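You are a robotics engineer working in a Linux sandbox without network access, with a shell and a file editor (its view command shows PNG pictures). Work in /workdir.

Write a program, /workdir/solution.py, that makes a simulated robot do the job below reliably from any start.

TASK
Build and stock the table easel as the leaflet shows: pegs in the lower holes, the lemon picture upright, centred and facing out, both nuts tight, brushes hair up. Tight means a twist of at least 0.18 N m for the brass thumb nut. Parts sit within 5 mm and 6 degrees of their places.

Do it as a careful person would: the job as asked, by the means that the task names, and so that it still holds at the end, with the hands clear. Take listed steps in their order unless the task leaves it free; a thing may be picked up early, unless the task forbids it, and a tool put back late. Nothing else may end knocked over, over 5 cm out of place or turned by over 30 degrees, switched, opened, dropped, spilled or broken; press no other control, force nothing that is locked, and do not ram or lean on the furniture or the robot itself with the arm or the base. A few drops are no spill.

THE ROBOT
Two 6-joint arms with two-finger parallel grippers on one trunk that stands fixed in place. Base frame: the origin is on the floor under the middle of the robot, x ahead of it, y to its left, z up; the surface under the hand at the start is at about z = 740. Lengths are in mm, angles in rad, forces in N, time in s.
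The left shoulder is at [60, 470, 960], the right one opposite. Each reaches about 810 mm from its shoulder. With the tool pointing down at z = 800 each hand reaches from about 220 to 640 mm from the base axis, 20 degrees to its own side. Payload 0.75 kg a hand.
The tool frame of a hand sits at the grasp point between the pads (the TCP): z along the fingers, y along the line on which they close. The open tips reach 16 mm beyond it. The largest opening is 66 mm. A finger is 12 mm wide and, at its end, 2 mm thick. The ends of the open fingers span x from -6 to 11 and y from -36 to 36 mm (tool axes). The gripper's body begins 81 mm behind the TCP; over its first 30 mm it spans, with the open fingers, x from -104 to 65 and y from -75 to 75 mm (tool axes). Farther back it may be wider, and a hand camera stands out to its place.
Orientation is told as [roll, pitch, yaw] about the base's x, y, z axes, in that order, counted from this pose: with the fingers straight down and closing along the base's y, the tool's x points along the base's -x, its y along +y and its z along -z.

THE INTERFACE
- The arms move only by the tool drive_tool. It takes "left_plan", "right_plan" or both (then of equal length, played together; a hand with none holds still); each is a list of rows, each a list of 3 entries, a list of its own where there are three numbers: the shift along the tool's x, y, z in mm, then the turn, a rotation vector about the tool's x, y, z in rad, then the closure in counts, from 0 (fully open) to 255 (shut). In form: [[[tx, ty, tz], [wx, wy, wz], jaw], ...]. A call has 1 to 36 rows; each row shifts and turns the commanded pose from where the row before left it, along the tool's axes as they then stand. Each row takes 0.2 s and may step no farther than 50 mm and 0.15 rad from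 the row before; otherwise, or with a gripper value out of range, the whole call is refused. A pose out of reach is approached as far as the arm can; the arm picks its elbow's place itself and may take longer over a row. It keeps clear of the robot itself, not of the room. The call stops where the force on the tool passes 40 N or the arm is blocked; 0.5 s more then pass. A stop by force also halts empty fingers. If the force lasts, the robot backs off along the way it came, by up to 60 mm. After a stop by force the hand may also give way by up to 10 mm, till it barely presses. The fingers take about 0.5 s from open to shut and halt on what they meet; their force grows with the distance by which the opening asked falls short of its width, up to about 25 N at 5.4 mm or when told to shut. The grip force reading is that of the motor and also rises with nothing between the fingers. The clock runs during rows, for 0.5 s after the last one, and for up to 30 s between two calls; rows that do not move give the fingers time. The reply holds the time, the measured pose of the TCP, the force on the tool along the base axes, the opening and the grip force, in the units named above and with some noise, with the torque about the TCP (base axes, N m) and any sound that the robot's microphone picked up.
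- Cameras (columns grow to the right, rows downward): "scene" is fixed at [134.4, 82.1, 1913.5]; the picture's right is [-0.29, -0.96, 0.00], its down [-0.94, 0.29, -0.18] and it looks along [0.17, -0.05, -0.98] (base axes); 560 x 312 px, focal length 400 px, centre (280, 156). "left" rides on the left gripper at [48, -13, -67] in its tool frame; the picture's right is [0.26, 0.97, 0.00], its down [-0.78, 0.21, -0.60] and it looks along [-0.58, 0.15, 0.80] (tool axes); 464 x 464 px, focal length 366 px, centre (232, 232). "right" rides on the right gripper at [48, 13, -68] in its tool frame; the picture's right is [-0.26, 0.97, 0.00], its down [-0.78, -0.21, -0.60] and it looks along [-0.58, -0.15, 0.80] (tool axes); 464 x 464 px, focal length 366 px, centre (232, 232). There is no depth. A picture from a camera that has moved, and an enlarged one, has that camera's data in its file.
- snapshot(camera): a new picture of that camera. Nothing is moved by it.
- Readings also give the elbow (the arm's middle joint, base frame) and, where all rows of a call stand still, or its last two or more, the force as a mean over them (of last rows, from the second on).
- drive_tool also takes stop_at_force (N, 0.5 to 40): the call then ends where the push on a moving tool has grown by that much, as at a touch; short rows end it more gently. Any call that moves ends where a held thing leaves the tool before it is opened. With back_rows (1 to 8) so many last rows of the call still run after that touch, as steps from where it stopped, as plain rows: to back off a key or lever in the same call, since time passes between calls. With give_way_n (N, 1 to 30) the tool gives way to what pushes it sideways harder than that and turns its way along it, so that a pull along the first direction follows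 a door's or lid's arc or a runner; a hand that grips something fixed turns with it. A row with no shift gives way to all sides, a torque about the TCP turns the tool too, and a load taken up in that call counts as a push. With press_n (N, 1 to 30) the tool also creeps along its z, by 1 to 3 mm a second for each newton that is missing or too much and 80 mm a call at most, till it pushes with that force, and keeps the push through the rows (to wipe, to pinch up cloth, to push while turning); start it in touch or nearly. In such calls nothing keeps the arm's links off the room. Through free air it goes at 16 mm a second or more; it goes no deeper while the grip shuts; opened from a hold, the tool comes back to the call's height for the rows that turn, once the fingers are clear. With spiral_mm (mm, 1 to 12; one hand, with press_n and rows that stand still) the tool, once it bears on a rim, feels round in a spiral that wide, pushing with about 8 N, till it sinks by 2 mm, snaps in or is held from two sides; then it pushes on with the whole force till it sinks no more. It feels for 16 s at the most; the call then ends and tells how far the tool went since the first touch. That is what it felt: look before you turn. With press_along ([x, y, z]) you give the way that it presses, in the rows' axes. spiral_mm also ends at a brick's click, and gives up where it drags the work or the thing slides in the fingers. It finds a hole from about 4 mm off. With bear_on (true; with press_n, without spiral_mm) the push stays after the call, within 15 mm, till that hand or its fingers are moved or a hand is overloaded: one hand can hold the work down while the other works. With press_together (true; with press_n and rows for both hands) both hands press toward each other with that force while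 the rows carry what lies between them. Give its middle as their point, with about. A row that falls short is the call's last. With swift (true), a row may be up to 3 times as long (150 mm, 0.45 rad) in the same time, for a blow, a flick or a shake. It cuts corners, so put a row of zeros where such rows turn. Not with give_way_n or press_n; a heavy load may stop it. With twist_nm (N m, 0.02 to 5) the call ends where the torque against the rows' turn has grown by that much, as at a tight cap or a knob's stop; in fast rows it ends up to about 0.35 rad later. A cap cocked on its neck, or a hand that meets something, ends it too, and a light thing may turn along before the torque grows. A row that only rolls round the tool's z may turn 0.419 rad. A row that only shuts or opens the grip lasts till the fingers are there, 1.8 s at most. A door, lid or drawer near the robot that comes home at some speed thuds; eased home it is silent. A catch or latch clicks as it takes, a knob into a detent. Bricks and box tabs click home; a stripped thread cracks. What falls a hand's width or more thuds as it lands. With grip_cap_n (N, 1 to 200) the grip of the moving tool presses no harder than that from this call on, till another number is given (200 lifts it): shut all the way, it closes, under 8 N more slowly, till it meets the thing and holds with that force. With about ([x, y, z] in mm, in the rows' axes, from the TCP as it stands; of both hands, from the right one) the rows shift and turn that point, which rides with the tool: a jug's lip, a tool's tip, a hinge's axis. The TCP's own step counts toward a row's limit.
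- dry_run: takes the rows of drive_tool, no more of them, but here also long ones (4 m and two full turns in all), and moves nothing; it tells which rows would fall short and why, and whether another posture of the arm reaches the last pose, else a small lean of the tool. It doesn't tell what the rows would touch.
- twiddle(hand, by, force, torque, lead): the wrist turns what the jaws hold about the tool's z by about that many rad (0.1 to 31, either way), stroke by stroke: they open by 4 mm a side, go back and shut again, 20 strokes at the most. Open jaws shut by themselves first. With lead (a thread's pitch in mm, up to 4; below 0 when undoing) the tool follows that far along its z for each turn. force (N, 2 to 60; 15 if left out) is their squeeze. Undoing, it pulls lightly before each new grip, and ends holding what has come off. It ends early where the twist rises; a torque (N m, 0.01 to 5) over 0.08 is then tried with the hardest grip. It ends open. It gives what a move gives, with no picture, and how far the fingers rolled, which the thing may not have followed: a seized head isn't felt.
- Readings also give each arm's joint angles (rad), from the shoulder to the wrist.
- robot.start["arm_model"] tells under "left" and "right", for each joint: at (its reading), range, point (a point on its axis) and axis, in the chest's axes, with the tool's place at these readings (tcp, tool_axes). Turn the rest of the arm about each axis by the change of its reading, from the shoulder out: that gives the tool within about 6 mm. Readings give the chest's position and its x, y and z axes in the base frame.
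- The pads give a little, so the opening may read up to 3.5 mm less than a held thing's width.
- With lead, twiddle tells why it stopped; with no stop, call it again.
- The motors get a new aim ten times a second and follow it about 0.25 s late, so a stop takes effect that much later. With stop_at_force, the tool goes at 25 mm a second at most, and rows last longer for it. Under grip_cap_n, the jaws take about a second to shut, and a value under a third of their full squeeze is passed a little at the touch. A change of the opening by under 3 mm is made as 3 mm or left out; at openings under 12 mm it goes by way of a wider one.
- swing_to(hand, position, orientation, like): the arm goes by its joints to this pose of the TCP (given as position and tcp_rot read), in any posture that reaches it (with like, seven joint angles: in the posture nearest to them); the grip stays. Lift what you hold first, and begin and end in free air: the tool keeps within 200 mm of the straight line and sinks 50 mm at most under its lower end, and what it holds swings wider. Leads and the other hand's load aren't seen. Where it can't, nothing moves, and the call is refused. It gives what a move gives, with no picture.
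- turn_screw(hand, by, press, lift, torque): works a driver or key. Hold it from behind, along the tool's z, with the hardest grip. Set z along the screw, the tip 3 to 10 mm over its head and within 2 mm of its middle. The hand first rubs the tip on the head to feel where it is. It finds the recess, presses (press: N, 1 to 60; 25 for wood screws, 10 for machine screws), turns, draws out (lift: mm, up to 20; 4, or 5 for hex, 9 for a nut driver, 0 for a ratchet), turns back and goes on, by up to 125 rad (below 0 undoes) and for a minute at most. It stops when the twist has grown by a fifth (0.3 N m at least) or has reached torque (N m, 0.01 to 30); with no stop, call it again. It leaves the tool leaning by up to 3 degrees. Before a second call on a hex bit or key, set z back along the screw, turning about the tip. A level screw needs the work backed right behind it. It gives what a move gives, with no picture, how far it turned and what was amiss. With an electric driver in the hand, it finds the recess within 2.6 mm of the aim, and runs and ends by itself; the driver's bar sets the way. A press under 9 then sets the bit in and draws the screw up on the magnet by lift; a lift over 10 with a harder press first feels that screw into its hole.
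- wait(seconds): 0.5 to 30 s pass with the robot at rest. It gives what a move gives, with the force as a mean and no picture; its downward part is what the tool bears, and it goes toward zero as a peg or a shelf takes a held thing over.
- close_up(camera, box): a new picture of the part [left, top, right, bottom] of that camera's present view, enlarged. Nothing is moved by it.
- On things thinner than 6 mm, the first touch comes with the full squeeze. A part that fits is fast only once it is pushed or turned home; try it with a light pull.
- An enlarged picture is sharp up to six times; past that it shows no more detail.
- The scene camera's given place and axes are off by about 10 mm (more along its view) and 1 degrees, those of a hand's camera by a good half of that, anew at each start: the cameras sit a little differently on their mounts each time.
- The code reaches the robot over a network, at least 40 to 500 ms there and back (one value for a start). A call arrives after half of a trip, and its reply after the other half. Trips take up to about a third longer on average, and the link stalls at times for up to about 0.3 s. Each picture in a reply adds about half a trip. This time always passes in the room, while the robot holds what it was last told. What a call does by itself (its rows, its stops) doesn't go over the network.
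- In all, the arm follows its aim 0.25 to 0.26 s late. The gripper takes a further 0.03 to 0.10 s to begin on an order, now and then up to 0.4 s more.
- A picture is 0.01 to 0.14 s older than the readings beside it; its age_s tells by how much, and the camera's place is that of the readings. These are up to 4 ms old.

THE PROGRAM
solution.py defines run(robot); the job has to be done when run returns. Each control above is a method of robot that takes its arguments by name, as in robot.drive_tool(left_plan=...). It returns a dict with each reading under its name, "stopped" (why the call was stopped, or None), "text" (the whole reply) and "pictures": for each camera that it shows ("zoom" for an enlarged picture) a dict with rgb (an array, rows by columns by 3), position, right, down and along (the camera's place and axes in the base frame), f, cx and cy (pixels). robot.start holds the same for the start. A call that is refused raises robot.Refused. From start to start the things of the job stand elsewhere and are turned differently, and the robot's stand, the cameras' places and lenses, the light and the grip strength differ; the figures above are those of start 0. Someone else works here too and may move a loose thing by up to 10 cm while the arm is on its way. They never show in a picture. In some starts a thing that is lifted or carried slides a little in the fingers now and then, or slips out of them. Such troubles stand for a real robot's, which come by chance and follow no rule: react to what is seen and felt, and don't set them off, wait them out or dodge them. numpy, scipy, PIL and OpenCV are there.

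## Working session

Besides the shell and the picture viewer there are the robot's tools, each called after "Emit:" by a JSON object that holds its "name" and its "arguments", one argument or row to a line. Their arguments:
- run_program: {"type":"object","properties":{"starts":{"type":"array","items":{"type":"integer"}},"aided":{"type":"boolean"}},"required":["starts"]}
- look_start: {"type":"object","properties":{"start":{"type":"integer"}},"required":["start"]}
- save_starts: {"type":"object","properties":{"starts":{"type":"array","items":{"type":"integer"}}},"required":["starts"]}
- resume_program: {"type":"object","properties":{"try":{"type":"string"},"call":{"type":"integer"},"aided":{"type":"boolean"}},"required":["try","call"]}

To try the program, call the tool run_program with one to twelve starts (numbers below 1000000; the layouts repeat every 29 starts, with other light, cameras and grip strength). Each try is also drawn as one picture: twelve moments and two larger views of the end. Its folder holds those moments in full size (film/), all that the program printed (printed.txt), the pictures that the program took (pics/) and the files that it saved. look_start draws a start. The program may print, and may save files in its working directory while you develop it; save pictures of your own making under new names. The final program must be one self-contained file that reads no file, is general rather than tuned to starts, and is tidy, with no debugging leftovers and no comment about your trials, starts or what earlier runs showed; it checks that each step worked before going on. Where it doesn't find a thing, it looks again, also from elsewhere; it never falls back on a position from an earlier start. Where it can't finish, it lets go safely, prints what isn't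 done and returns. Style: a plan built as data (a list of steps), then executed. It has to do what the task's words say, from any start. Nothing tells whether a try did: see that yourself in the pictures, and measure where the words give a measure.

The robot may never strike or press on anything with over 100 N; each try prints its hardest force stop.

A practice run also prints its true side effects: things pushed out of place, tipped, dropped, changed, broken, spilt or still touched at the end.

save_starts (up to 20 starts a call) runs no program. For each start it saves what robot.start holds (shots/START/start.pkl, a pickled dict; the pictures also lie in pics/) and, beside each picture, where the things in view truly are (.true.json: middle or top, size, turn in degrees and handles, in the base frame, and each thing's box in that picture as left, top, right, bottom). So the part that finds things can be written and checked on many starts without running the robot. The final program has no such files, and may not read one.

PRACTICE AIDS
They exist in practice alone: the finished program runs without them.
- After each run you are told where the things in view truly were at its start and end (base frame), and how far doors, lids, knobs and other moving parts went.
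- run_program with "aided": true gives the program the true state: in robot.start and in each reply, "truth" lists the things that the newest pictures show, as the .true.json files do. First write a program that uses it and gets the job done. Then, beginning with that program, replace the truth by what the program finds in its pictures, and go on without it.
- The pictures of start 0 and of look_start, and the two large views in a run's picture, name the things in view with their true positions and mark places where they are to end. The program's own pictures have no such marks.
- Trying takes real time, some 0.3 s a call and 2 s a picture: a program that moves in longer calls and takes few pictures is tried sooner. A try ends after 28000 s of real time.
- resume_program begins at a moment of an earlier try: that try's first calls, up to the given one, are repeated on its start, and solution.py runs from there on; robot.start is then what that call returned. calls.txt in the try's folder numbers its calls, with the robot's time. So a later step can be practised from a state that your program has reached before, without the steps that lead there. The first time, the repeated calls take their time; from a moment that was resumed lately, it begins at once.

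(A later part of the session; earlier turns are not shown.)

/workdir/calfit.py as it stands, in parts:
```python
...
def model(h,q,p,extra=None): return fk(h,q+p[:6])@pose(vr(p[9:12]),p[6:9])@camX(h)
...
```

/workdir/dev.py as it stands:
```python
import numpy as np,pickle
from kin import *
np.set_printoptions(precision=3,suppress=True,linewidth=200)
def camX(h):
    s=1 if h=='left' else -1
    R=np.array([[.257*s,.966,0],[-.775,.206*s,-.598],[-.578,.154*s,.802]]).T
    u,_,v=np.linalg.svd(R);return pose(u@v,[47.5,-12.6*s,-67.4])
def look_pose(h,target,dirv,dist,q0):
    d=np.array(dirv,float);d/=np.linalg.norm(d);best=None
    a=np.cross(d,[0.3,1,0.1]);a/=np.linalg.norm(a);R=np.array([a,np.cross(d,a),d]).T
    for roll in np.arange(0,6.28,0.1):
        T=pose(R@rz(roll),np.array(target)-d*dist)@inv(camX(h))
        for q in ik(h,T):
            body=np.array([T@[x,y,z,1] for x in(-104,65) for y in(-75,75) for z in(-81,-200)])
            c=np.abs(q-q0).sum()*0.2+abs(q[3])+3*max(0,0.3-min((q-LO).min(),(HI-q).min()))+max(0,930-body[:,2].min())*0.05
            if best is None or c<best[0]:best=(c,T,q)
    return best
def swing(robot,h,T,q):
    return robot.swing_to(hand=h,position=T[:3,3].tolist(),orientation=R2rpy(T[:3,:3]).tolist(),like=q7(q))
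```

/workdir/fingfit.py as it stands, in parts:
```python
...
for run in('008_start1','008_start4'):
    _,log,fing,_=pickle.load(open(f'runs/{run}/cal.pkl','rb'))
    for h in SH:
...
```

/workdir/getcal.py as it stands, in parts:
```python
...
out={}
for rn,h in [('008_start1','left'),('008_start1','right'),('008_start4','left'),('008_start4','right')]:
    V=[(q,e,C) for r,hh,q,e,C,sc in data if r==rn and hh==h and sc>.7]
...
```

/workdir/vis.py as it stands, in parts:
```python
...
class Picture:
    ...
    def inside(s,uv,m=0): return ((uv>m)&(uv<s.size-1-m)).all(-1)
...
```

View /workdir/v/a.png

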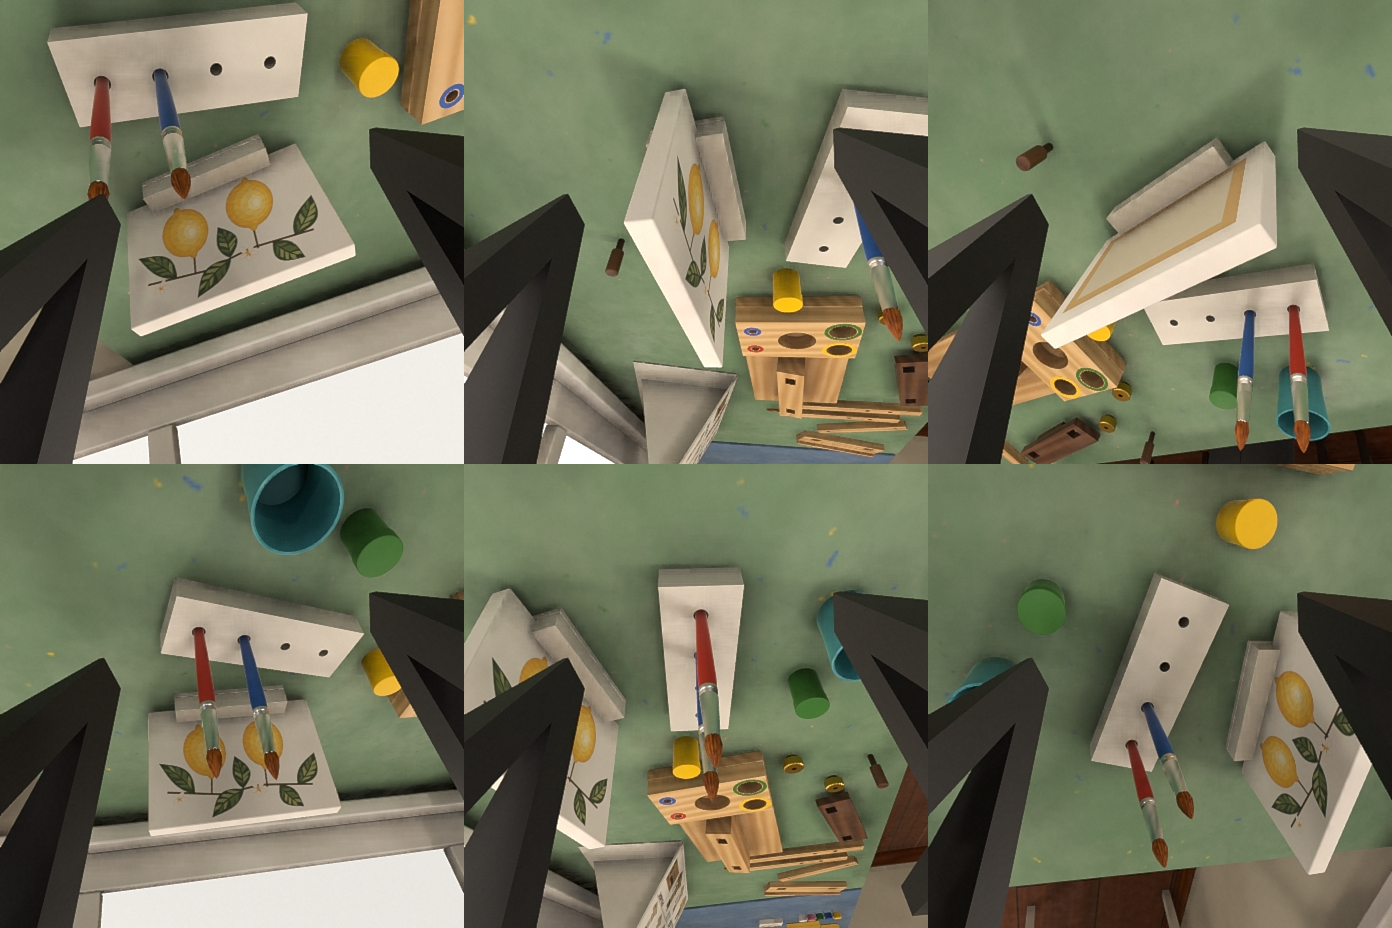

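```bash
mkdir -p /workdir/src; cd /workdir
cat > src/a_geometry.py <<'E'
"""Builds and stocks the table easel with two arms.

Every thing has a solid model. One Kalman filter holds the poses of the things and of the cameras together
with the errors of the joints, and is fed by fitting the models' edges to pictures. Grasps and paths are
chosen against these models, and the steps of PLAN are then carried out and checked one after the other.
Lengths are in mm, angles in rad; poses are 4 x 4 matrices.
"""
import itertools
from dataclasses import dataclass

import cv2
import numpy as np
from scipy.ndimage import gaussian_filter1d
from scipy.spatial import ConvexHull
from scipy.spatial.transform import Rotation

# ---------------------------------------------------------------- poses

X, Y, Z = np.eye(3)
DOWN = np.diag([-1.0, 1.0, -1.0])
TABLE_Z = 740.0


class Trouble(Exception):
    """A step did not go as it should."""


def norm(v):
    return np.linalg.norm(v, axis=-1)


def unit(v):
    return np.asarray(v, float) / norm(v)[..., None]


def pose(rot=np.eye(3), place=(0, 0, 0)):
    T = np.eye(4)
    T[:3, :3], T[:3, 3] = rot, place
    return T


def shift(*place):
    return pose(place=np.ravel(place))


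def turn(axis, angle):
    return pose(Rotation.from_rotvec(np.asarray(axis, float) * angle).as_matrix())


def turn_about(point, axis, angle):
    return shift(point) @ turn(axis, angle) @ shift(-np.asarray(point))


def inv(T):
    return pose(T[:3, :3].T, -T[:3, :3].T @ T[:3, 3])


def move(T, points):
    return np.asarray(points, float) @ T[:3, :3].T + T[:3, 3]


def nudge(T, step):
    """T after a shift and a turn along its own axes."""
    return T @ pose(Rotation.from_rotvec(step[3:]).as_matrix(), step[:3])


def gap(A, B):
    """The step that nudges A onto B."""
    D = inv(A) @ B
    return np.r_[D[:3, 3], Rotation.from_matrix(D[:3, :3]).as_rotvec()]


def between(A, B, spacing=8.0):
    """Poses on the straight way from A to B, both included."""
    step = gap(A, B)
    count = int(max(norm(step[:3]), 150 * norm(step[3:])) / spacing) + 2
    return np.array([nudge(A, step * s) for s in np.linspace(0, 1, count)])


def adjoint(T):
    R = T[:3, :3]
    return np.block([[R, np.cross(T[:3, 3], R.T).T], [np.zeros((3, 3)), R]])


def angle_between(a, b):
    return np.arctan2(norm(np.cross(a, b)), np.sum(a * b, -1))


def swing(a, b):
    """The least turn that takes direction a to direction b."""
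    axis = np.cross(a, b)
    if norm(axis) < 1e-9:
        axis = np.cross(a, X if abs(unit(a)[0]) < 0.9 else Y)
    return turn(unit(axis), angle_between(a, b))


def heading(v):
    return np.arctan2(v[1], v[0])


# ---------------------------------------------------------------- kinematics

SIDES = {'left': 1.0, 'right': -1.0}
UPPER_ARM, FOREARM, HAND = np.array([59.55, 0.0, 300.0]), 300.0, 199.8
JOINT_LOW = np.array([-1.5, -1.3, 0.42, -2.95, 0.22, -2.95])
JOINT_HIGH = np.array([1.9, 1.15, 2.85, 2.95, 1.85, 2.95])


def shoulder(side):
    return np.array([60.0, 470.0 * side, 960.0])


def hinge(axis, angle):
    """Stacked turns about the y (1) or z (2) axis."""
    i, j = (axis + 1) % 3, (axis + 2) % 3
    T = np.broadcast_to(np.eye(4), np.shape(angle) + (4, 4)).copy()
    T[..., i, i] = T[..., j, j] = np.cos(angle)
    T[..., j, i] = np.sin(angle)
    T[..., i, j] = -T[..., j, i]
    return T


def chain(side, q):
    """The frames of the six joints and of the tool, for one posture or a stack of them."""
    frames = [shift(shoulder(side)) @ hinge(2, -side * q[..., 0])]
    frames.append(frames[-1] @ hinge(1, q[..., 1]))
    frames.append(frames[-1] @ shift(UPPER_ARM) @ hinge(1, q[..., 2]))
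    frames.append(frames[-1] @ shift(0, 0, FOREARM) @ hinge(2, -side * q[..., 3]))
    frames.append(frames[-1] @ hinge(1, q[..., 4]))
    frames.append(frames[-1] @ hinge(2, -side * q[..., 5]))
    return frames + [frames[-1] @ shift(0, 0, HAND)]


def forward(side, q):
    return chain(side, q)[-1]


def screws(side, q):
    """The tool's twist in the base frame for each joint's turn."""
    frames = chain(side, q)[:6]
    axes = np.array([F[:3, 1] if j in (1, 2, 4) else -side * F[:3, 2] for j, F in enumerate(frames)])
    return np.c_[np.cross([F[:3, 3] for F in frames], axes), axes].T


def inverse(side, T):
    """Joint angles for a tool pose or a stack of them; NaN where it is out of reach."""
    wrist = T[..., :3, 3] - HAND * T[..., :3, 2] - shoulder(side)
    waist = np.arctan2(wrist[..., 1], wrist[..., 0])
    length, crook = norm(UPPER_ARM), np.arctan2(UPPER_ARM[0], UPPER_ARM[2])
    cosine = (norm(wrist) ** 2 - length ** 2 - FOREARM ** 2) / (2 * length * FOREARM)
    bend = np.arccos(np.where(np.abs(cosine) < 1, cosine, np.nan))
    lift = np.arctan2(norm(wrist[..., :2]), wrist[..., 2])
    lift = lift - np.arctan2(FOREARM * np.sin(bend), length + FOREARM * cosine)
    M = hinge(1, -lift - bend) @ hinge(2, -waist) @ T
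    return np.stack([-side * waist, lift - crook, bend + crook, -side * np.arctan2(M[..., 1, 2], M[..., 0, 2]),
                     np.arccos(np.clip(M[..., 2, 2], -1, 1)), -side * np.arctan2(M[..., 2, 1], -M[..., 2, 0])], -1)


def slack(q):
    """How far a posture is from the nearest bound of the joints; below 0 when beyond it."""
    return np.nan_to_num(np.minimum(q - JOINT_LOW, JOINT_HIGH - q).min(-1), nan=-1.0)
E
cat > src/b_shapes.py <<'E'


# ---------------------------------------------------------------- solid models

COLOURS = {
    'table': (105, 135, 100), 'wood': (205, 160, 105), 'dark': (105, 68, 52), 'white': (215, 205, 195),
    'brass': (200, 145, 45), 'yellow': (235, 180, 45), 'green': (65, 125, 55), 'teal': (55, 115, 120),
    'red': (175, 55, 45), 'blue': (60, 90, 160), 'steel': (160, 160, 145), 'hair': (135, 70, 30),
    'black': (50, 50, 50)}


def box(xs, ys, zs):
    return np.array(list(itertools.product(xs, ys, zs)), float)


def lathe(profile, at=(0, 0), count=24):
    """Points of a turned shape from (height, radius) pairs."""
    angle = np.arange(count) * 2 * np.pi / count
    ring = np.c_[np.cos(angle), np.sin(angle)]
    return np.vstack([np.c_[at + radius * 1.005 * ring, np.full(count, z)] for z, radius in profile])


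class Solid:
    """The convex hull of some points, less its holes."""

    def __init__(self, points, colour='black', holes=()):
        self.points, self.colour = np.array(points, float), colour
        self.holes = [Solid(hole) for hole in holes]
        hull = ConvexHull(self.points)
        planes, self.triangles = hull.equations, hull.simplices
        first = np.unique(np.round(planes, 4) + 0.0, axis=0, return_index=True)[1]
        self.normals, self.offsets = planes[first, :3], planes[first, 3]
        edges = np.array([(*np.delete(corners, k), i, j) for i, corners in enumerate(hull.simplices)
                          for k, j in enumerate(hull.neighbors[i])
                          if i < j and planes[i, :3] @ planes[j, :3] < 0.99999])
        self.edges, self.faces = self.points[edges[:, :2]], planes[edges[:, 2:], :3]
        self.sharp = np.sum(self.faces[:, 0] * self.faces[:, 1], 1) < 0.6
        self.low, self.high = self.points.min(0), self.points.max(0)
        self.middle = (self.low + self.high) / 2
        self.radius = norm(self.points - self.middle).max()

    def span(self, origin, rays):
        """Where rays enter and leave the hull, and the face that they enter by."""
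        slope = rays @ self.normals.T
        slope[np.abs(slope) < 1e-9] = 1e-9
        reach = -(self.normals @ origin + self.offsets) / slope
        entry = np.where(slope < 0, reach, -1e9)
        return entry.max(1), np.where(slope > 0, reach, 1e9).min(1), entry.argmax(1)

    def distance(self, points):
        """A lower bound of the points' distances from the hull; below 0 inside."""
        beyond = np.maximum(self.low - points, points - self.high)
        outside = np.where(beyond.max(1) > 0, norm(np.maximum(beyond, 0)), -1e9)
        return np.maximum((points @ self.normals.T + self.offsets).max(1), outside)

    def skin(self, spacing):
        """Points spread over the hull."""
        patches = []
        for corners in self.points[self.triangles]:
            count = int(2 * norm(corners - np.roll(corners, 1, 0)).max() / spacing) + 1
            a, b = np.triu_indices(count + 1)
            patches.append(np.c_[a, b - a, count - b] @ corners / count)
        points = np.vstack([self.points] + patches)
        return points[np.unique(np.floor(points / spacing + 0.37), axis=0, return_index=True)[1]]


class Shape:
    """Solids that move together. Its symmetry about z is 1, 2 or, for a turned shape, 0."""

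    def __init__(self, solids, symmetry=1):
        self.solids, self.symmetry, self.colour = solids, symmetry, solids[0].colour
        self.points = np.vstack([solid.points for solid in solids])
        self.low, self.high = self.points.min(0), self.points.max(0)
        self.middle = (self.low + self.high) / 2
        self.radius = norm(self.points - self.middle).max()

    def skin(self, spacing):
        return np.vstack([solid.skin(spacing) for solid in self.solids])


PLATE_Z, TRAY_Z, BAR_Z = 18.0, 38.0, 54.0
SOCKETS = {'far': (10.0, -20.0), 'near': (10.0, 120.0)}
WELLS = {'yellow': (-52, -100), 'green': (-52, -150), 'teal': (1, -125), 'red': (55, -100), 'blue': (55, -150)}
POST_LENGTH, STUD_TOP, PEG_HOLE = 235.0, 261.0, 55.0


def base_shape():
    radii = {'yellow': 15.7, 'green': 15.7, 'teal': 23.6, 'red': 5.3, 'blue': 5.3}
    rings = {'yellow': 21.2, 'green': 21.2, 'red': 10.9, 'blue': 10.9}
    sockets = [box((x - 7.3, x + 7.3), (y - 11.3, y + 11.3), (PLATE_Z, BAR_Z)) for x, y in SOCKETS.values()]
    wells = [lathe([(PLATE_Z + 1, radii[name]), (TRAY_Z, radii[name])], at) for name, at in WELLS.items()]
    return Shape([Solid(box((-75, 75), (-175, 175), (4, PLATE_Z)), 'wood'),
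                  Solid(box((-8, 28), (-50, 150), (PLATE_Z, BAR_Z)), 'wood', sockets),
                  Solid(box((-74.4, 74.4), (-174.3, -75.7), (PLATE_Z, TRAY_Z)), 'wood', wells)]
                 + [Solid(lathe([(TRAY_Z, r), (TRAY_Z + 0.1, r)], WELLS[name]), name) for name, r in rings.items()])


def upright_shape():
    wood = np.vstack([box((-7, 7), (-11, 11), (2, POST_LENGTH - 2)), box((-5, 5), (-9, 9), (0, POST_LENGTH))])
    bores = [lathe([(-7, 4.3), (7, 4.3)], (z, 0))[:, ::-1] for z in (PEG_HOLE, 95)]
    stud = lathe([(POST_LENGTH, 2.9), (STUD_TOP, 2.9)], count=16)
    return Shape([Solid(wood, 'wood', bores), Solid(stud, 'brass')], 2)


def slots(zs):
    return [box((-8, 8), (y - 12, y + 12), zs) for y in (-70, 70)]


def turned(*pieces):
    return Shape([Solid(lathe(profile), colour, [lathe(bore) for bore in bores])
                  for colour, profile, *bores in pieces], 0)


def pot_shape(colour):
    return turned((colour, [(0, 14.8), (29, 14.8)]), (colour, [(29, 15.9), (40, 15.9)]))


def brush_shape(colour):
    return turned((colour, [(0, 2.6), (98, 5.4)]), ('steel', [(98, 5.6), (128, 4.6)]),
                  ('hair', [(128, 4.2), (135, 5), (150, 0.8)]))


SHAPES = {
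    'base': base_shape(),
    'leaflet': Shape([Solid(np.vstack([box((-75, 75), (-200, 200), (0,)), box((0,), (-200, 200), (266,))]), 'white')], 2),
    'canvas': Shape([Solid(box((-8, 8), (-90, 90), (0, 130)), 'white')]),
    'holder': Shape([Solid(box((-30, 30), (-60, 60), (0, 6)), 'white')]
                    + [Solid(box(xs, (-60, 60), (6, 24)), 'white') for xs in ((-30, -8.7), (8.7, 30))], 2),
    'rack': Shape([Solid(box((-30, 30), (-85, 85), (0, 24)), 'white',
                         [lathe([(4, 4), (24, 4)], (0, y)) for y in (-60, -20, 20, 60)])], 2),
    'ledge': Shape([Solid(box((-36, 16), (-105, 105), (0, 14)), 'wood', slots((0, 14))),
                    Solid(box((-36, -29.3), (-105, 105), (14, 21)), 'wood')]),
    'upright': upright_shape(),
    'rail': Shape([Solid(box((-12, 12), (-92, 92), (0, 14)), 'wood',
                         [lathe([(0, 3.75), (14, 3.75)], (0, y)) for y in (-70, 70)])], 2),
    'clamp': Shape([Solid(box((-33, 16), (-95, 95), (8.5, 20)), 'dark', slots((8.5, 20)))]
                   + [Solid(box(xs, (-45, 45), (0, 8.5)), 'dark') for xs in ((-33, -27.5), (10, 16))]),
    'cup': turned(('teal', [(0, 21.7), (56, 25.4)], [(3, 19.8), (56, 23.4)])),
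    'yellow pot': pot_shape('yellow'),
    'green pot': pot_shape('green'),
    'red brush': brush_shape('red'),
    'blue brush': brush_shape('blue'),
    'nut': turned(('brass', [(0, 12.8), (16, 12.8)], [(0, 3.3), (16, 3.3)])),
    'peg': turned(('dark', [(16, 7), (46, 7)]), ('dark', [(0, 3.9), (16, 3.9)])),
}
TABLE = Shape([Solid(box((200, 1100), (-900, 900), (TABLE_Z - 30, TABLE_Z)), 'table')])

PAD = np.array([3.7, 0.0, 8.0])
WIDEST = 66.0
FINGER_TIP = np.array([(x, y, 16) for x in (-1.5, 9) for y in (0, 1.5)]
                      + [(x, y, -10) for x in (-12, 16.5) for y in (2.5, 13)], float)
FINGER_ROOT = np.vstack([FINGER_TIP[4:], box((-24, 27), (5.5, 26), (-42,)), box((-31, 33), (7, 28), (-56,)),
                         box((-22, 25), (8, 28), (-78,))])
MOUNT = np.array([(x, y, z) for y in (-23, 23)
                  for x, z in ((-108, -97), (-118, -120), (-75, -143), (-40, -139), (-40, -113), (-62, -111))], float)


def hand_pieces(side):
    """The hulls of a gripper without its fingers, in the tool frame."""
    return [box((-23, 24), (-77, 77), (-105, -76)), box((20, 62), (-30 * side, 0), (-98, -74)),
            box((-42, 14), (-23, 23), (-140, -88)), MOUNT, box((-32, 32), (-32, 32), (-225, -140))]


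def swollen(points, by):
    return (points[:, None] + by * np.vstack([np.eye(3), -np.eye(3)])).reshape(-1, 3)


FINGERS = {sign: Shape([Solid(swollen(piece, 1.2) * (1, sign, 1)) for piece in (FINGER_TIP, FINGER_ROOT)])
           for sign in (1, -1)}
HANDS = {side: Shape([Solid(piece) for piece in hand_pieces(side)]) for side in SIDES.values()}
UPPER_LINK = Shape([Solid(box((-35, 35), (-50, 50), (-50, 335))), Solid(box((0, 95), (-50, 50), (265, 335))),
                    Solid(box((-70, 70), (-70, 70), (-70, 50)))])
LOWER_LINK = Shape([Solid(box((-32, 32), (-42, 42), (-30, FOREARM)))])
E
cat > src/c_vision.py <<'E'


# ---------------------------------------------------------------- fitting models to pictures

def tone(rgb):
    """Brightness and two hues, all as logarithms, so that a camera's gains only shift them."""
    level = np.log(np.asarray(rgb, np.float32) + 12)
    red, green, blue = np.moveaxis(level, -1, 0)
    return np.stack([level.mean(-1) * 0.6, red - green, (red + green) / 2 - blue], -1)


class Picture:
    """An image with its lens and the camera that took it."""

    def __init__(self, camera, rgb, focal, centre):
        self.camera, self.rgb, self.focal, self.centre = camera, rgb, focal, np.array(centre) - 0.5
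        self.size = np.array(rgb.shape[1::-1])
        self.blurred, self.colours = {}, None

    def pixels(self, points):
        return points[..., :2] / np.maximum(points[..., 2:], 1e-3) * self.focal + self.centre

    def rays(self, pixels):
        return unit(np.c_[(pixels - self.centre) / self.focal, np.ones(len(pixels))])

    def holds(self, pixels, margin=0):
        return ((pixels > margin) & (pixels < self.size - 1 - margin)).all(-1)

    def sample(self, pixels, blur=1):
        if blur not in self.blurred:
            self.blurred[blur] = cv2.GaussianBlur(self.rgb.astype(np.float32), (0, 0), 0.8 * blur)
        pixels = pixels.astype(np.float32)
        return cv2.remap(self.blurred[blur], pixels[..., 0], pixels[..., 1], cv2.INTER_LINEAR,
                         borderMode=cv2.BORDER_REPLICATE)


def cast(origin, rays, placed):
    """Depth, colour and index of the placed shape that each ray meets first."""
    depth, colour, who = np.full(len(rays), 1e6), np.full((len(rays), 3), np.nan), np.full(len(rays), -1)
    for k, (shape, T) in enumerate(placed):
        middle = move(T, shape.middle) - origin
        near = np.flatnonzero(middle @ middle - (rays @ middle) ** 2 < shape.radius ** 2)
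        if not len(near):
            continue
        start, along = (origin - T[:3, 3]) @ T[:3, :3], rays[near] @ T[:3, :3]
        for solid in shape.solids:
            middle = solid.middle - start
            close = middle @ middle - (along @ middle) ** 2 < solid.radius ** 2
            if not close.any():
                continue
            entry, leave, face = solid.span(start, along[close])
            shade = 0.68 + 0.32 * (solid.normals[face] @ T[2, :3])
            for hole in solid.holes:
                first, last, _ = hole.span(start, along[close])
                through = (first <= entry + 0.01) & (last > entry)
                entry, shade = np.where(through, last, entry), np.where(through, 0.35, shade)
            met = (entry < leave - 0.01) & (entry > 0) & (entry < depth[near[close]])
            i = near[close][met]
            depth[i], colour[i], who[i] = entry[met], np.outer(shade[met], COLOURS[solid.colour]), k
    return depth, colour, who


@dataclass
class Outline:
    """Points on a shape's visible edges: where they should show, and how they move with its pose."""
    pixels: np.ndarray
    across: np.ndarray
    contrast: np.ndarray
    slopes: np.ndarray
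    scale: float


def outline(picture, C, shape, T, others, count=240):
    """The outline of a shape at T among others, seen from C; None where too little of it shows."""
    local = inv(C) @ T
    eye, edges = inv(local)[:3, 3], []
    for solid in shape.solids:
        facing = np.sum((eye - solid.edges[:, :1]) * solid.faces, 2) > 0
        edges.append(solid.edges[(facing[:, 0] != facing[:, 1]) | (facing.all(1) & solid.sharp)])
        edges += [hole.edges[hole.sharp] for hole in solid.holes]
    edges = np.vstack(edges)
    lengths = norm(edges[:, 1] - edges[:, 0])
    run = (np.arange(8 * count) + 0.5) / (8 * count) * lengths.sum()
    ends = np.cumsum(lengths)
    k = np.searchsorted(ends, run)
    along = (edges[k, 1] - edges[k, 0]) / lengths[k, None]
    points = edges[k, 1] - along * (ends[k] - run)[:, None]
    seen = move(local, points)
    pixels = picture.pixels(seen)
    tangent = picture.pixels(move(local, points + 0.1 * along)) - pixels
    i = np.flatnonzero((seen[:, 2] > 15) & picture.holds(pixels, 4) & (norm(tangent) * seen[:, 2] > 0.025 * picture.focal))
    i = i[np.sort(np.unique(np.floor(pixels[i] / 2) @ (1, 4096), return_index=True)[1])]
    if len(i) < 10:
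        return None
    i = i[np.unique(np.linspace(0, len(i) - 1, 2 * count).astype(int))]
    points, seen, pixels, across = points[i], seen[i], pixels[i], unit(tangent[i])[:, ::-1] * (1, -1)
    rays = picture.rays(np.vstack([pixels - 1.2 * across, pixels + 1.2 * across])) @ C[:3, :3].T
    placed = [(shape, T)] + others
    depth, colour, who = (a.reshape(2, len(i), -1) for a in cast(C[:3, 3], rays, placed))
    beyond, leeway = depth[..., 0] - norm(seen), 1.5 + 6 * norm(seen) / picture.focal
    contrast = tone(colour[1]) - tone(colour[0])
    machine = np.array([other.colour == 'black' for other, _ in placed] + [False])[who[..., 0]]
    keep = ((beyond.min(0) > -leeway) & (np.abs(beyond).min(0) < leeway) & (who == 0).any(0)[:, 0]
            & ~(norm(contrast) < 0.07) & ~machine.any(0))
    if keep.sum() < 10:
        return None
    pull = np.c_[across, -np.sum(across * seen[:, :2], 1) / seen[:, 2]] * picture.focal / seen[:, 2:] @ local[:3, :3]
    return Outline(pixels[keep], across[keep], unit(contrast[keep]), np.c_[pull, np.cross(points, pull)][keep],
                   picture.focal / np.median(seen[keep, 2]))


def responses(picture, line, reach, step=1):
    """Across each point of an outline: how well the picture shows its contrast there, and any contrast."""
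    offsets = step * np.arange(-reach - 1, reach + 2)[None, :, None] * line.across[:, None]
    sideways = 1.5 * step * line.across[:, None, ::-1] * (1, -1)
    profile = sum(picture.sample(line.pixels[:, None] + offsets + k * sideways, step) for k in (-1, 0, 1)) / 3
    tones = tone(profile)
    change = (tones[:, 2:] - tones[:, :-2]) / 2
    match = np.sum(change * line.contrast[:, None], 2)
    score = np.where(np.isnan(match), 0.7 * norm(change), np.maximum(match, 0) ** 2 / (norm(change) + 1e-6))
    return score, norm(profile[:, 2:] - profile[:, :-2])


def find_edges(picture, line, reach):
    """How many pixels off each point its edge is found, and how clearly."""
    score, raw = responses(picture, line, reach)
    offsets, rows = np.arange(-reach, reach + 1), np.arange(len(score))
    inner, peaks = score[:, 1:-1], np.zeros_like(score)
    peaks[:, 1:-1] = inner * ((inner >= score[:, :-2]) & (inner > score[:, 2:]))
    k = (np.sqrt(np.minimum(peaks, 0.12)) * np.exp(-0.5 * (offsets / (0.8 * reach)) ** 2)).argmax(1)
    clarity = np.clip((peaks[rows, k] - 0.008) / 0.025, 0, 1)
    k = np.clip(k, 2, len(offsets) - 3)
    k = k + np.stack([raw[rows, k - 1], raw[rows, k], raw[rows, k + 1]]).argmax(0) - 1
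    a, b, c = raw[rows, k - 1], raw[rows, k], raw[rows, k + 1]
    return offsets[k] + np.clip((a - c) / (2 * np.minimum(a - 2 * b + c, -1e-6)), -1, 1), clarity


DRAWS = np.random.default_rng(0).standard_normal((2400, 6))


def search(picture, line, spread):
    """The step, within a spread of poses, that lays an outline best on the picture's edges."""
    thin = slice(None, None, len(line.pixels) // 120 + 1)
    line = Outline(line.pixels[thin], line.across[thin], line.contrast[thin], line.slopes[thin], line.scale)
    J, prior = line.slopes, np.linalg.inv(spread)
    sway = np.sqrt(np.sum(J @ spread * J, 1).max())
    if sway < 1.2:
        return np.zeros(6)
    step = int(sway / 10) + 1
    reach = int(3.5 * sway / step) + 4
    score = np.minimum(responses(picture, line, reach, step)[0] / 0.05, 1)
    steps = DRAWS @ np.linalg.cholesky(spread).T * np.linspace(0, 1.5, len(DRAWS))[:, None] ** 0.3
    for width in np.geomspace(max(sway / step / 2.5, 1), 0.7, 4):
        smooth = gaussian_filter1d(score, width, axis=1) * (1 + width / 1.5) ** 0.7
        at = np.clip(np.rint(steps @ J.T / step).astype(int) + reach, 0, 2 * reach)
        merit = 40 * smooth[np.arange(len(J)), at].mean(1) - 0.5 * np.sum(steps @ prior * steps, 1)
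        best = steps[np.argsort(-merit)[:24]]
        narrower = np.linalg.inv(prior + 3 * J.T @ J / len(J) / (width * step) ** 2)
        steps = np.vstack([best, np.repeat(best, 50, 0) + DRAWS[:1200] @ np.linalg.cholesky(narrower).T * 0.7])
    return best[0]


@dataclass
class Fit:
    """A pose found in a picture, the share of its outline that was seen there, and what that tells."""
    T: np.ndarray
    quality: float
    support: int
    information: np.ndarray


def fit(picture, C, shape, T, others, spread):
    """Fits a shape, believed to be at T with that covariance, to a picture; None if it doesn't show."""
    line = outline(picture, C, shape, T, others)
    if line is None:
        return None
    prior, step = np.linalg.inv(spread), search(picture, line, spread)
    for reach in (5, 4, 3):
        line = outline(picture, C, shape, nudge(T, step), others)
        if line is None:
            return None
        error, clarity = find_edges(picture, line, reach)
        J, more = line.slopes, np.zeros(6)
        grain = np.hypot(0.4, 0.12 * line.scale)
        share = min(30 / len(J), 0.5) / grain ** 2
        for width in np.linspace(reach / 2, max(reach / 4, 1.5 * grain), 4):
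            weight = share * clarity / (1 + ((error - J @ more) / width) ** 2) ** 2
            information = J.T @ (J * weight[:, None])
            more = np.linalg.solve(information + prior, J.T @ (weight * error) - prior @ step)
        step = step + more
        if reach < 5 and np.abs(J @ more).max() < 0.4:
            break
    good = (clarity > 0.3) & (np.abs(error - J @ more) < 2 * grain)
    return Fit(nudge(T, step), good.mean(), int(good.sum()), information)
E
cat > src/d_belief.py <<'E'


# ---------------------------------------------------------------- what is believed of the world

class Filter:
    """The joint covariance of all small errors. Its members keep the best guesses themselves."""
    SIZE = 180

    def __init__(self):
        self.P, self.members, self.used = np.zeros((self.SIZE, self.SIZE)), [], 0

    def enrol(self, member, count):
        member.slot = slice(self.used, self.used + count)
        self.used += count
        self.members.append(member)

    def reset(self, slot, covariance):
        self.P[slot], self.P[:, slot] = 0, 0
        self.P[slot, slot] = covariance

    def spread(self, G):
        return G @ self.P @ G.T + np.diag([0.04] * 3 + [0.0004] * 3) ** 2

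    def correct(self, G, step):
        change = self.P @ G.T @ np.linalg.solve(self.spread(G), step)
        for member in self.members:
            member.absorb(change[member.slot])

    def narrowed(self, G, information):
        link = self.P @ G.T
        P = self.P - link @ np.linalg.solve(np.eye(6) + information @ self.spread(G), information) @ link.T
        return (P + P.T) / 2


class Frame:
    """A pose that is known roughly, in the base frame or riding on a parent."""

    def __init__(self, belief, name):
        self.belief, self.name, self.parent, self.local = belief, name, None, None
        belief.enrol(self, 6)

    @property
    def T(self):
        return self.local if self.parent is None else self.parent.T @ self.local

    def absorb(self, change):
        if self.local is not None:
            self.local = nudge(self.local, change)

    def slopes(self):
        """Its twist in the base frame for each error that the filter holds."""
        J = np.zeros((6, Filter.SIZE)) if self.parent is None else self.parent.slopes()
        J[:, self.slot] = adjoint(self.T)
        return J

    def covariance(self, sigmas, pivot):
        """That of shifts and turns along the base axes about a point, told in its own axes."""
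        A = adjoint(inv(self.T) @ shift(pivot))
        return A @ np.diag(np.square(sigmas)) @ A.T

    def put(self, T, sigmas, parent=None, pivot=None):
        self.parent, self.local = parent, T if parent is None else inv(parent.T) @ T
        self.belief.reset(self.slot, self.covariance(sigmas, T[:3, 3] if pivot is None else pivot))

    def loosen(self, sigmas, pivot):
        self.belief.P[self.slot, self.slot] += self.covariance(sigmas, pivot)


def doubt(shifted, turned_by):
    return np.array([shifted] * 3 + [turned_by] * 3)


def flat_doubt(shifted, turned_by):
    return np.array([shifted, shifted, 0.15, 0.001, 0.001, turned_by])


def relative(frame, to):
    """How the filter's errors move a frame, in its own axes, as seen from another."""
    return adjoint(inv(frame.T)) @ (frame.slopes() - to.slopes())


class Thing(Frame):
    """A thing of the job or near it; until it is found it has no pose."""

    def __init__(self, belief, name, kind):
        super().__init__(belief, name)
        self.kind, self.shape = kind, SHAPES[kind]

    @property
    def found(self):
        return self.local is not None and (not isinstance(self.parent, Thing) or self.parent.found)

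    @property
    def middle(self):
        return move(self.T, self.shape.middle)


class Joints:
    """An arm's true angles: the readings plus a fixed error, one that drifts with posture, and rounding."""
    FIXED, DRIFT, ROUNDING = np.array([0.02, 0.01, 0.012, 0.045, 0.03, 0.04]), 0.0018, 0.0005

    def __init__(self, belief, side, reading):
        self.belief, self.side, self.reading, self.errors = belief, side, reading, np.zeros((3, 6))
        belief.enrol(self, 18)
        belief.reset(self.slot, np.diag(np.r_[self.FIXED, [self.DRIFT] * 6, [self.ROUNDING] * 6] ** 2))

    @property
    def q(self):
        return self.reading + self.errors.sum(0)

    @property
    def T(self):
        return forward(self.side, self.q)

    def absorb(self, change):
        self.errors += change.reshape(3, 6)

    def slopes(self):
        J = np.zeros((6, Filter.SIZE))
        J[:, self.slot] = np.tile(screws(self.side, self.q), 3)
        return J

    def moved(self, reading):
        kept = np.exp(-norm(reading - self.reading) / 0.6)
        keep, P = np.repeat([1, kept, 0], 6), self.belief.P
        P[self.slot] *= keep[:, None]
        P[:, self.slot] *= keep
        P[self.slot, self.slot] += np.diag(np.repeat([0, self.DRIFT, self.ROUNDING], 6) ** 2 * (1 - keep ** 2))
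        self.errors *= keep.reshape(3, 6)
        self.reading = reading
E
cat > build.py <<'E'
import glob,sys
def text(dev=False):
    s=''.join(open(f).read() for f in sorted(glob.glob('/workdir/src/[a-y]_*.py')))
    return s+(open('/workdir/src/z_dev.py').read() if dev else '')
if __name__=='__main__':
    open('/workdir/lib.py','w').write(text(False))
    if len(sys.argv)>1:open('/workdir/solution.py','w').write(text(sys.argv[1]=='dev'))
E
python3 build.py; export OMP_NUM_THREADS=1; cat > t_cal.py <<'E'
import pickle,time,sys
from lib import *
from dev import camX
np.set_printoptions(precision=2,suppress=True,linewidth=220)
for run,bb in(('008_start1',(514,100)),('008_start4',(514,100))):
  b,log,_,_=pickle.load(open(f'runs/{run}/cal.pkl','rb'))
  for h in SIDES:
   for first in(0,7,14):
    V=[l for l in log if l[0]==h][first:first+9]
    F=Filter();A=Joints(F,SIDES[h],V[0][1]);cam=Frame(F,h);cam.put(A.T@camX(h),doubt(5,.008),A)
    base=Thing(F,'base','base');base.put(shift(bb[0]+8,bb[1]-12,740),flat_doubt(12,.02));out=[];t=time.time()
    for _,q,e,p in V:
        A.moved(q);pic=Picture(cam,p['rgb'],p['f'],(p['cx'],p['cy']))
        for k in range(3):
            others=[(TABLE,np.eye(4))]+[(FINGERS[s],A.T@shift(0,33*s,0)) for s in(1,-1)]
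            G=relative(base,cam);f=fit(pic,cam.T,base.shape,base.T,others,F.spread(G))
            if f is None or f.quality<.4:break
            st=gap(base.T,f.T)
            if k==0:s0=st
            F.correct(G,st)
            if norm(st[:3])<3 and norm(st[3:])<.015:F.P=F.narrowed(G,f.information);break
        out.append('-' if f is None else f'{f.quality:.2f}/{norm(s0[:3]):.1f}')
    print(run,h,*out,'|',np.degrees(A.errors[0]),(cam.local@inv(camX(h)))[:3,3],base.T[:3,3],round(time.time()-t,1))
E
python3 t_cal.py
```

```text
008_start1 left 0.87/29.4 0.98/2.5 0.87/2.7 0.83/1.5 0.87/1.3 0.90/1.6 0.87/2.2 0.91/1.8 0.80/2.4 | [-0.91 -0.26  0.35  5.11 -1.48  2.05] [-1.29 -1.5  -1.12] [511.96  90.83 739.99] 0.2
008_start1 left 0.92/22.9 0.80/7.2 0.78/8.1 0.91/2.6 0.78/2.8 0.88/1.3 0.80/0.6 0.85/1.3 0.83/2.2 | [-1.04 -0.54  0.49  5.3  -1.49  1.58] [-2.51 -0.5   0.31] [512.53  91.14 740.  ] 0.2
008_start1 left 0.85/24.4 0.83/12.9 0.88/5.2 0.98/1.7 0.83/1.3 0.93/0.9 0.84/1.1 0.86/0.9 0.84/0.6 | [-1.01 -0.37  0.35  5.26 -1.47  1.7 ] [-2.18 -1.15  0.18] [512.9   90.6  739.99] 0.3
008_start1 right 0.84/23.1 0.88/2.4 0.80/3.9 0.87/2.1 0.91/0.6 0.83/0.8 0.88/1.2 0.94/1.4 0.77/1.5 | [-0.48 -0.16  0.25 -0.6   0.95  2.41] [-1.06 -1.53  2.64] [515.89  95.36 740.01] 0.3
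008_start1 right 0.94/21.1 0.77/8.1 0.87/8.8 0.95/1.1 0.92/1.1 0.79/1.2 0.81/0.0 0.81/2.8 0.84/0.6 | [-0.54 -0.23  0.48 -0.43  0.94  2.21] [-0.41 -1.78  2.1 ] [514.57  94.51 740.01] 0.2
008_start1 right 0.79/16.2 0.83/16.8 0.83/2.2 0.91/0.6 0.88/2.4 0.87/1.2 0.84/0.8 0.87/0.6 0.76/0.8 | [-0.52 -0.23  0.4  -0.56  0.92  2.29] [-1.07 -1.58  2.96] [515.8   95.13 740.  ] 0.2
008_start4 left 0.84/20.5 0.79/14.0 0.81/6.2 0.87/1.6 0.91/1.2 0.91/1.7 0.99/0.6 0.98/0.4 0.85/1.1 | [-0.48 -0.44  0.42  2.02  1.18 -2.05] [10.85 -0.79 -2.02] [507.39  97.3  739.99] 0.2
008_start4 left 0.97/10.9 0.84/13.3 0.93/1.0 0.91/2.0 0.96/0.2 0.85/0.6 0.96/0.8 0.76/1.0 0.83/0.6 | [-0.46 -0.39  0.38  2.08  1.18 -2.01] [11.29 -0.84 -2.62] [506.55  96.91 739.98] 0.2
008_start4 left 0.76/20.1 0.80/3.7 0.82/8.4 0.82/3.0 0.83/1.6 0.86/1.1 0.81/0.5 0.89/1.2 0.91/0.7 | [-0.37 -0.37  0.32  2.    1.13 -1.95] [11.02 -0.87 -2.47] [506.83  96.31 739.99] 0.2
008_start4 right 0.89/20.4 0.78/13.8 0.84/9.1 0.91/0.6 0.97/1.3 0.82/3.5 0.85/1.8 0.93/0.5 0.88/1.2 | [-0.24 -0.21 -0.1  -0.58 -0.04  0.66] [-5.24 -0.26 -4.57] [520.    96.67 740.01] 0.3
008_start4 right 0.94/11.2 0.89/22.1 0.82/3.0 0.80/1.3 0.88/1.0 0.83/2.6 0.90/1.1 0.81/0.2 0.81/2.0 | [-0.21  0.   -0.24 -0.71  0.    0.79] [-4.9  -0.26 -5.72] [520.37  96.45 740.01] 0.2
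008_start4 right 0.81/21.8 0.81/10.8 0.85/9.1 0.89/2.2 0.90/1.7 0.90/0.9 0.90/0.7 0.84/1.3 0.87/0.9 | [-0.18  0.   -0.25 -0.69 -0.01  0.85] [-4.75  0.04 -5.8 ] [520.22  96.65 740.01] 0.2
```

```bash
cd /workdir; export OMP_NUM_THREADS=1; cat > /tmp/lag.py <<'E'
import sys;sys.path.insert(0,'/workdir')
import pickle
from lib import *
np.set_printoptions(precision=2,suppress=True,linewidth=220)
def grav(side,q):
    F=chain(side,q);S=screws(side,q);g=np.zeros(6)
    for k,m,c in((1,.8,(20,0,200)),(2,.7,(0,0,160)),(5,.9,(0,0,90))):
        g[:k+1]+=-9.8e-3*m*(S[:3,:k+1].T+np.cross(S[3:,:k+1].T,move(F[k],c)))[:,2]
    return g
for run in('008_start0','008_start1','008_start4'):
  try:b,log,_,_=pickle.load(open(f'runs/{run}/cal.pkl','rb'))
  except:continue
  for h in SIDES:
    V=[l for l in log if l[0]==h];q=np.array([l[1] for l in V]);c=np.array([l[2]['cmd'] for l in V]);s=np.sign(np.diff(c,axis=0));ok=np.abs(np.diff(c,axis=0))>.06
    g=np.array([grav(SIDES[h],x) for x in q])[1:];L=(c-q)[1:]*1000;out=[]
    for j in range(6):
        m=ok[:,j]&(np.abs(L[:,j])<60);A=np.c_[g[m,j],s[m,j],s[m,j]*np.abs(g[m,j])];x=np.linalg.solve(A.T@A+np.diag([.01,0,1]),A.T@L[m,j]);out.append(f'{x} {np.std(L[m,j]-A@x):.1f}')
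    print(run[-1],h[0],*out,sep=' | ')
print(np.percentile(g,[5,50,95],axis=0))
E
python3 /tmp/lag.py
```

```text
1 | l | [0.   2.72 0.  ] 2.3 | [-2.8   5.42  0.9 ] 1.7 | [-2.4   6.38 -0.03] 3.4 | [-7.25  0.43  1.25] 3.5 | [-4.22  0.89 -0.74] 3.4 | [-0.    3.48  0.  ] 4.2
1 | r | [0.   3.29 0.  ] 1.8 | [-2.43 16.23 -0.77] 5.7 | [-2.66  0.42  1.87] 5.4 | [-8.98  0.25  3.31] 4.3 | [-9.72  1.88 -1.72] 3.9 | [-0.    5.64 -0.  ] 4.1
4 | l | [0.   4.48 0.  ] 1.9 | [-2.75  6.1   0.78] 2.1 | [-2.5  14.99 -2.45] 3.3 | [-9.41  1.84  0.11] 3.5 | [-4.12  1.3   1.44] 2.7 | [0.   4.77 0.  ] 4.1
4 | r | [0.   4.69 0.  ] 1.5 | [-2.74  9.65  0.24] 4.2 | [-2.59 13.37 -1.53] 4.1 | [-10.59   2.26   0.54] 3.7 | [-3.01  2.31 -0.94] 4.2 | [ 0.    4.05 -0.  ] 5.2
[[ 0.    6.02  3.57 -0.36 -0.32 -0.  ]
 [ 0.    8.3   3.78 -0.03  0.01  0.  ]
 [ 0.    9.18  4.14  0.51  0.35  0.  ]]
```

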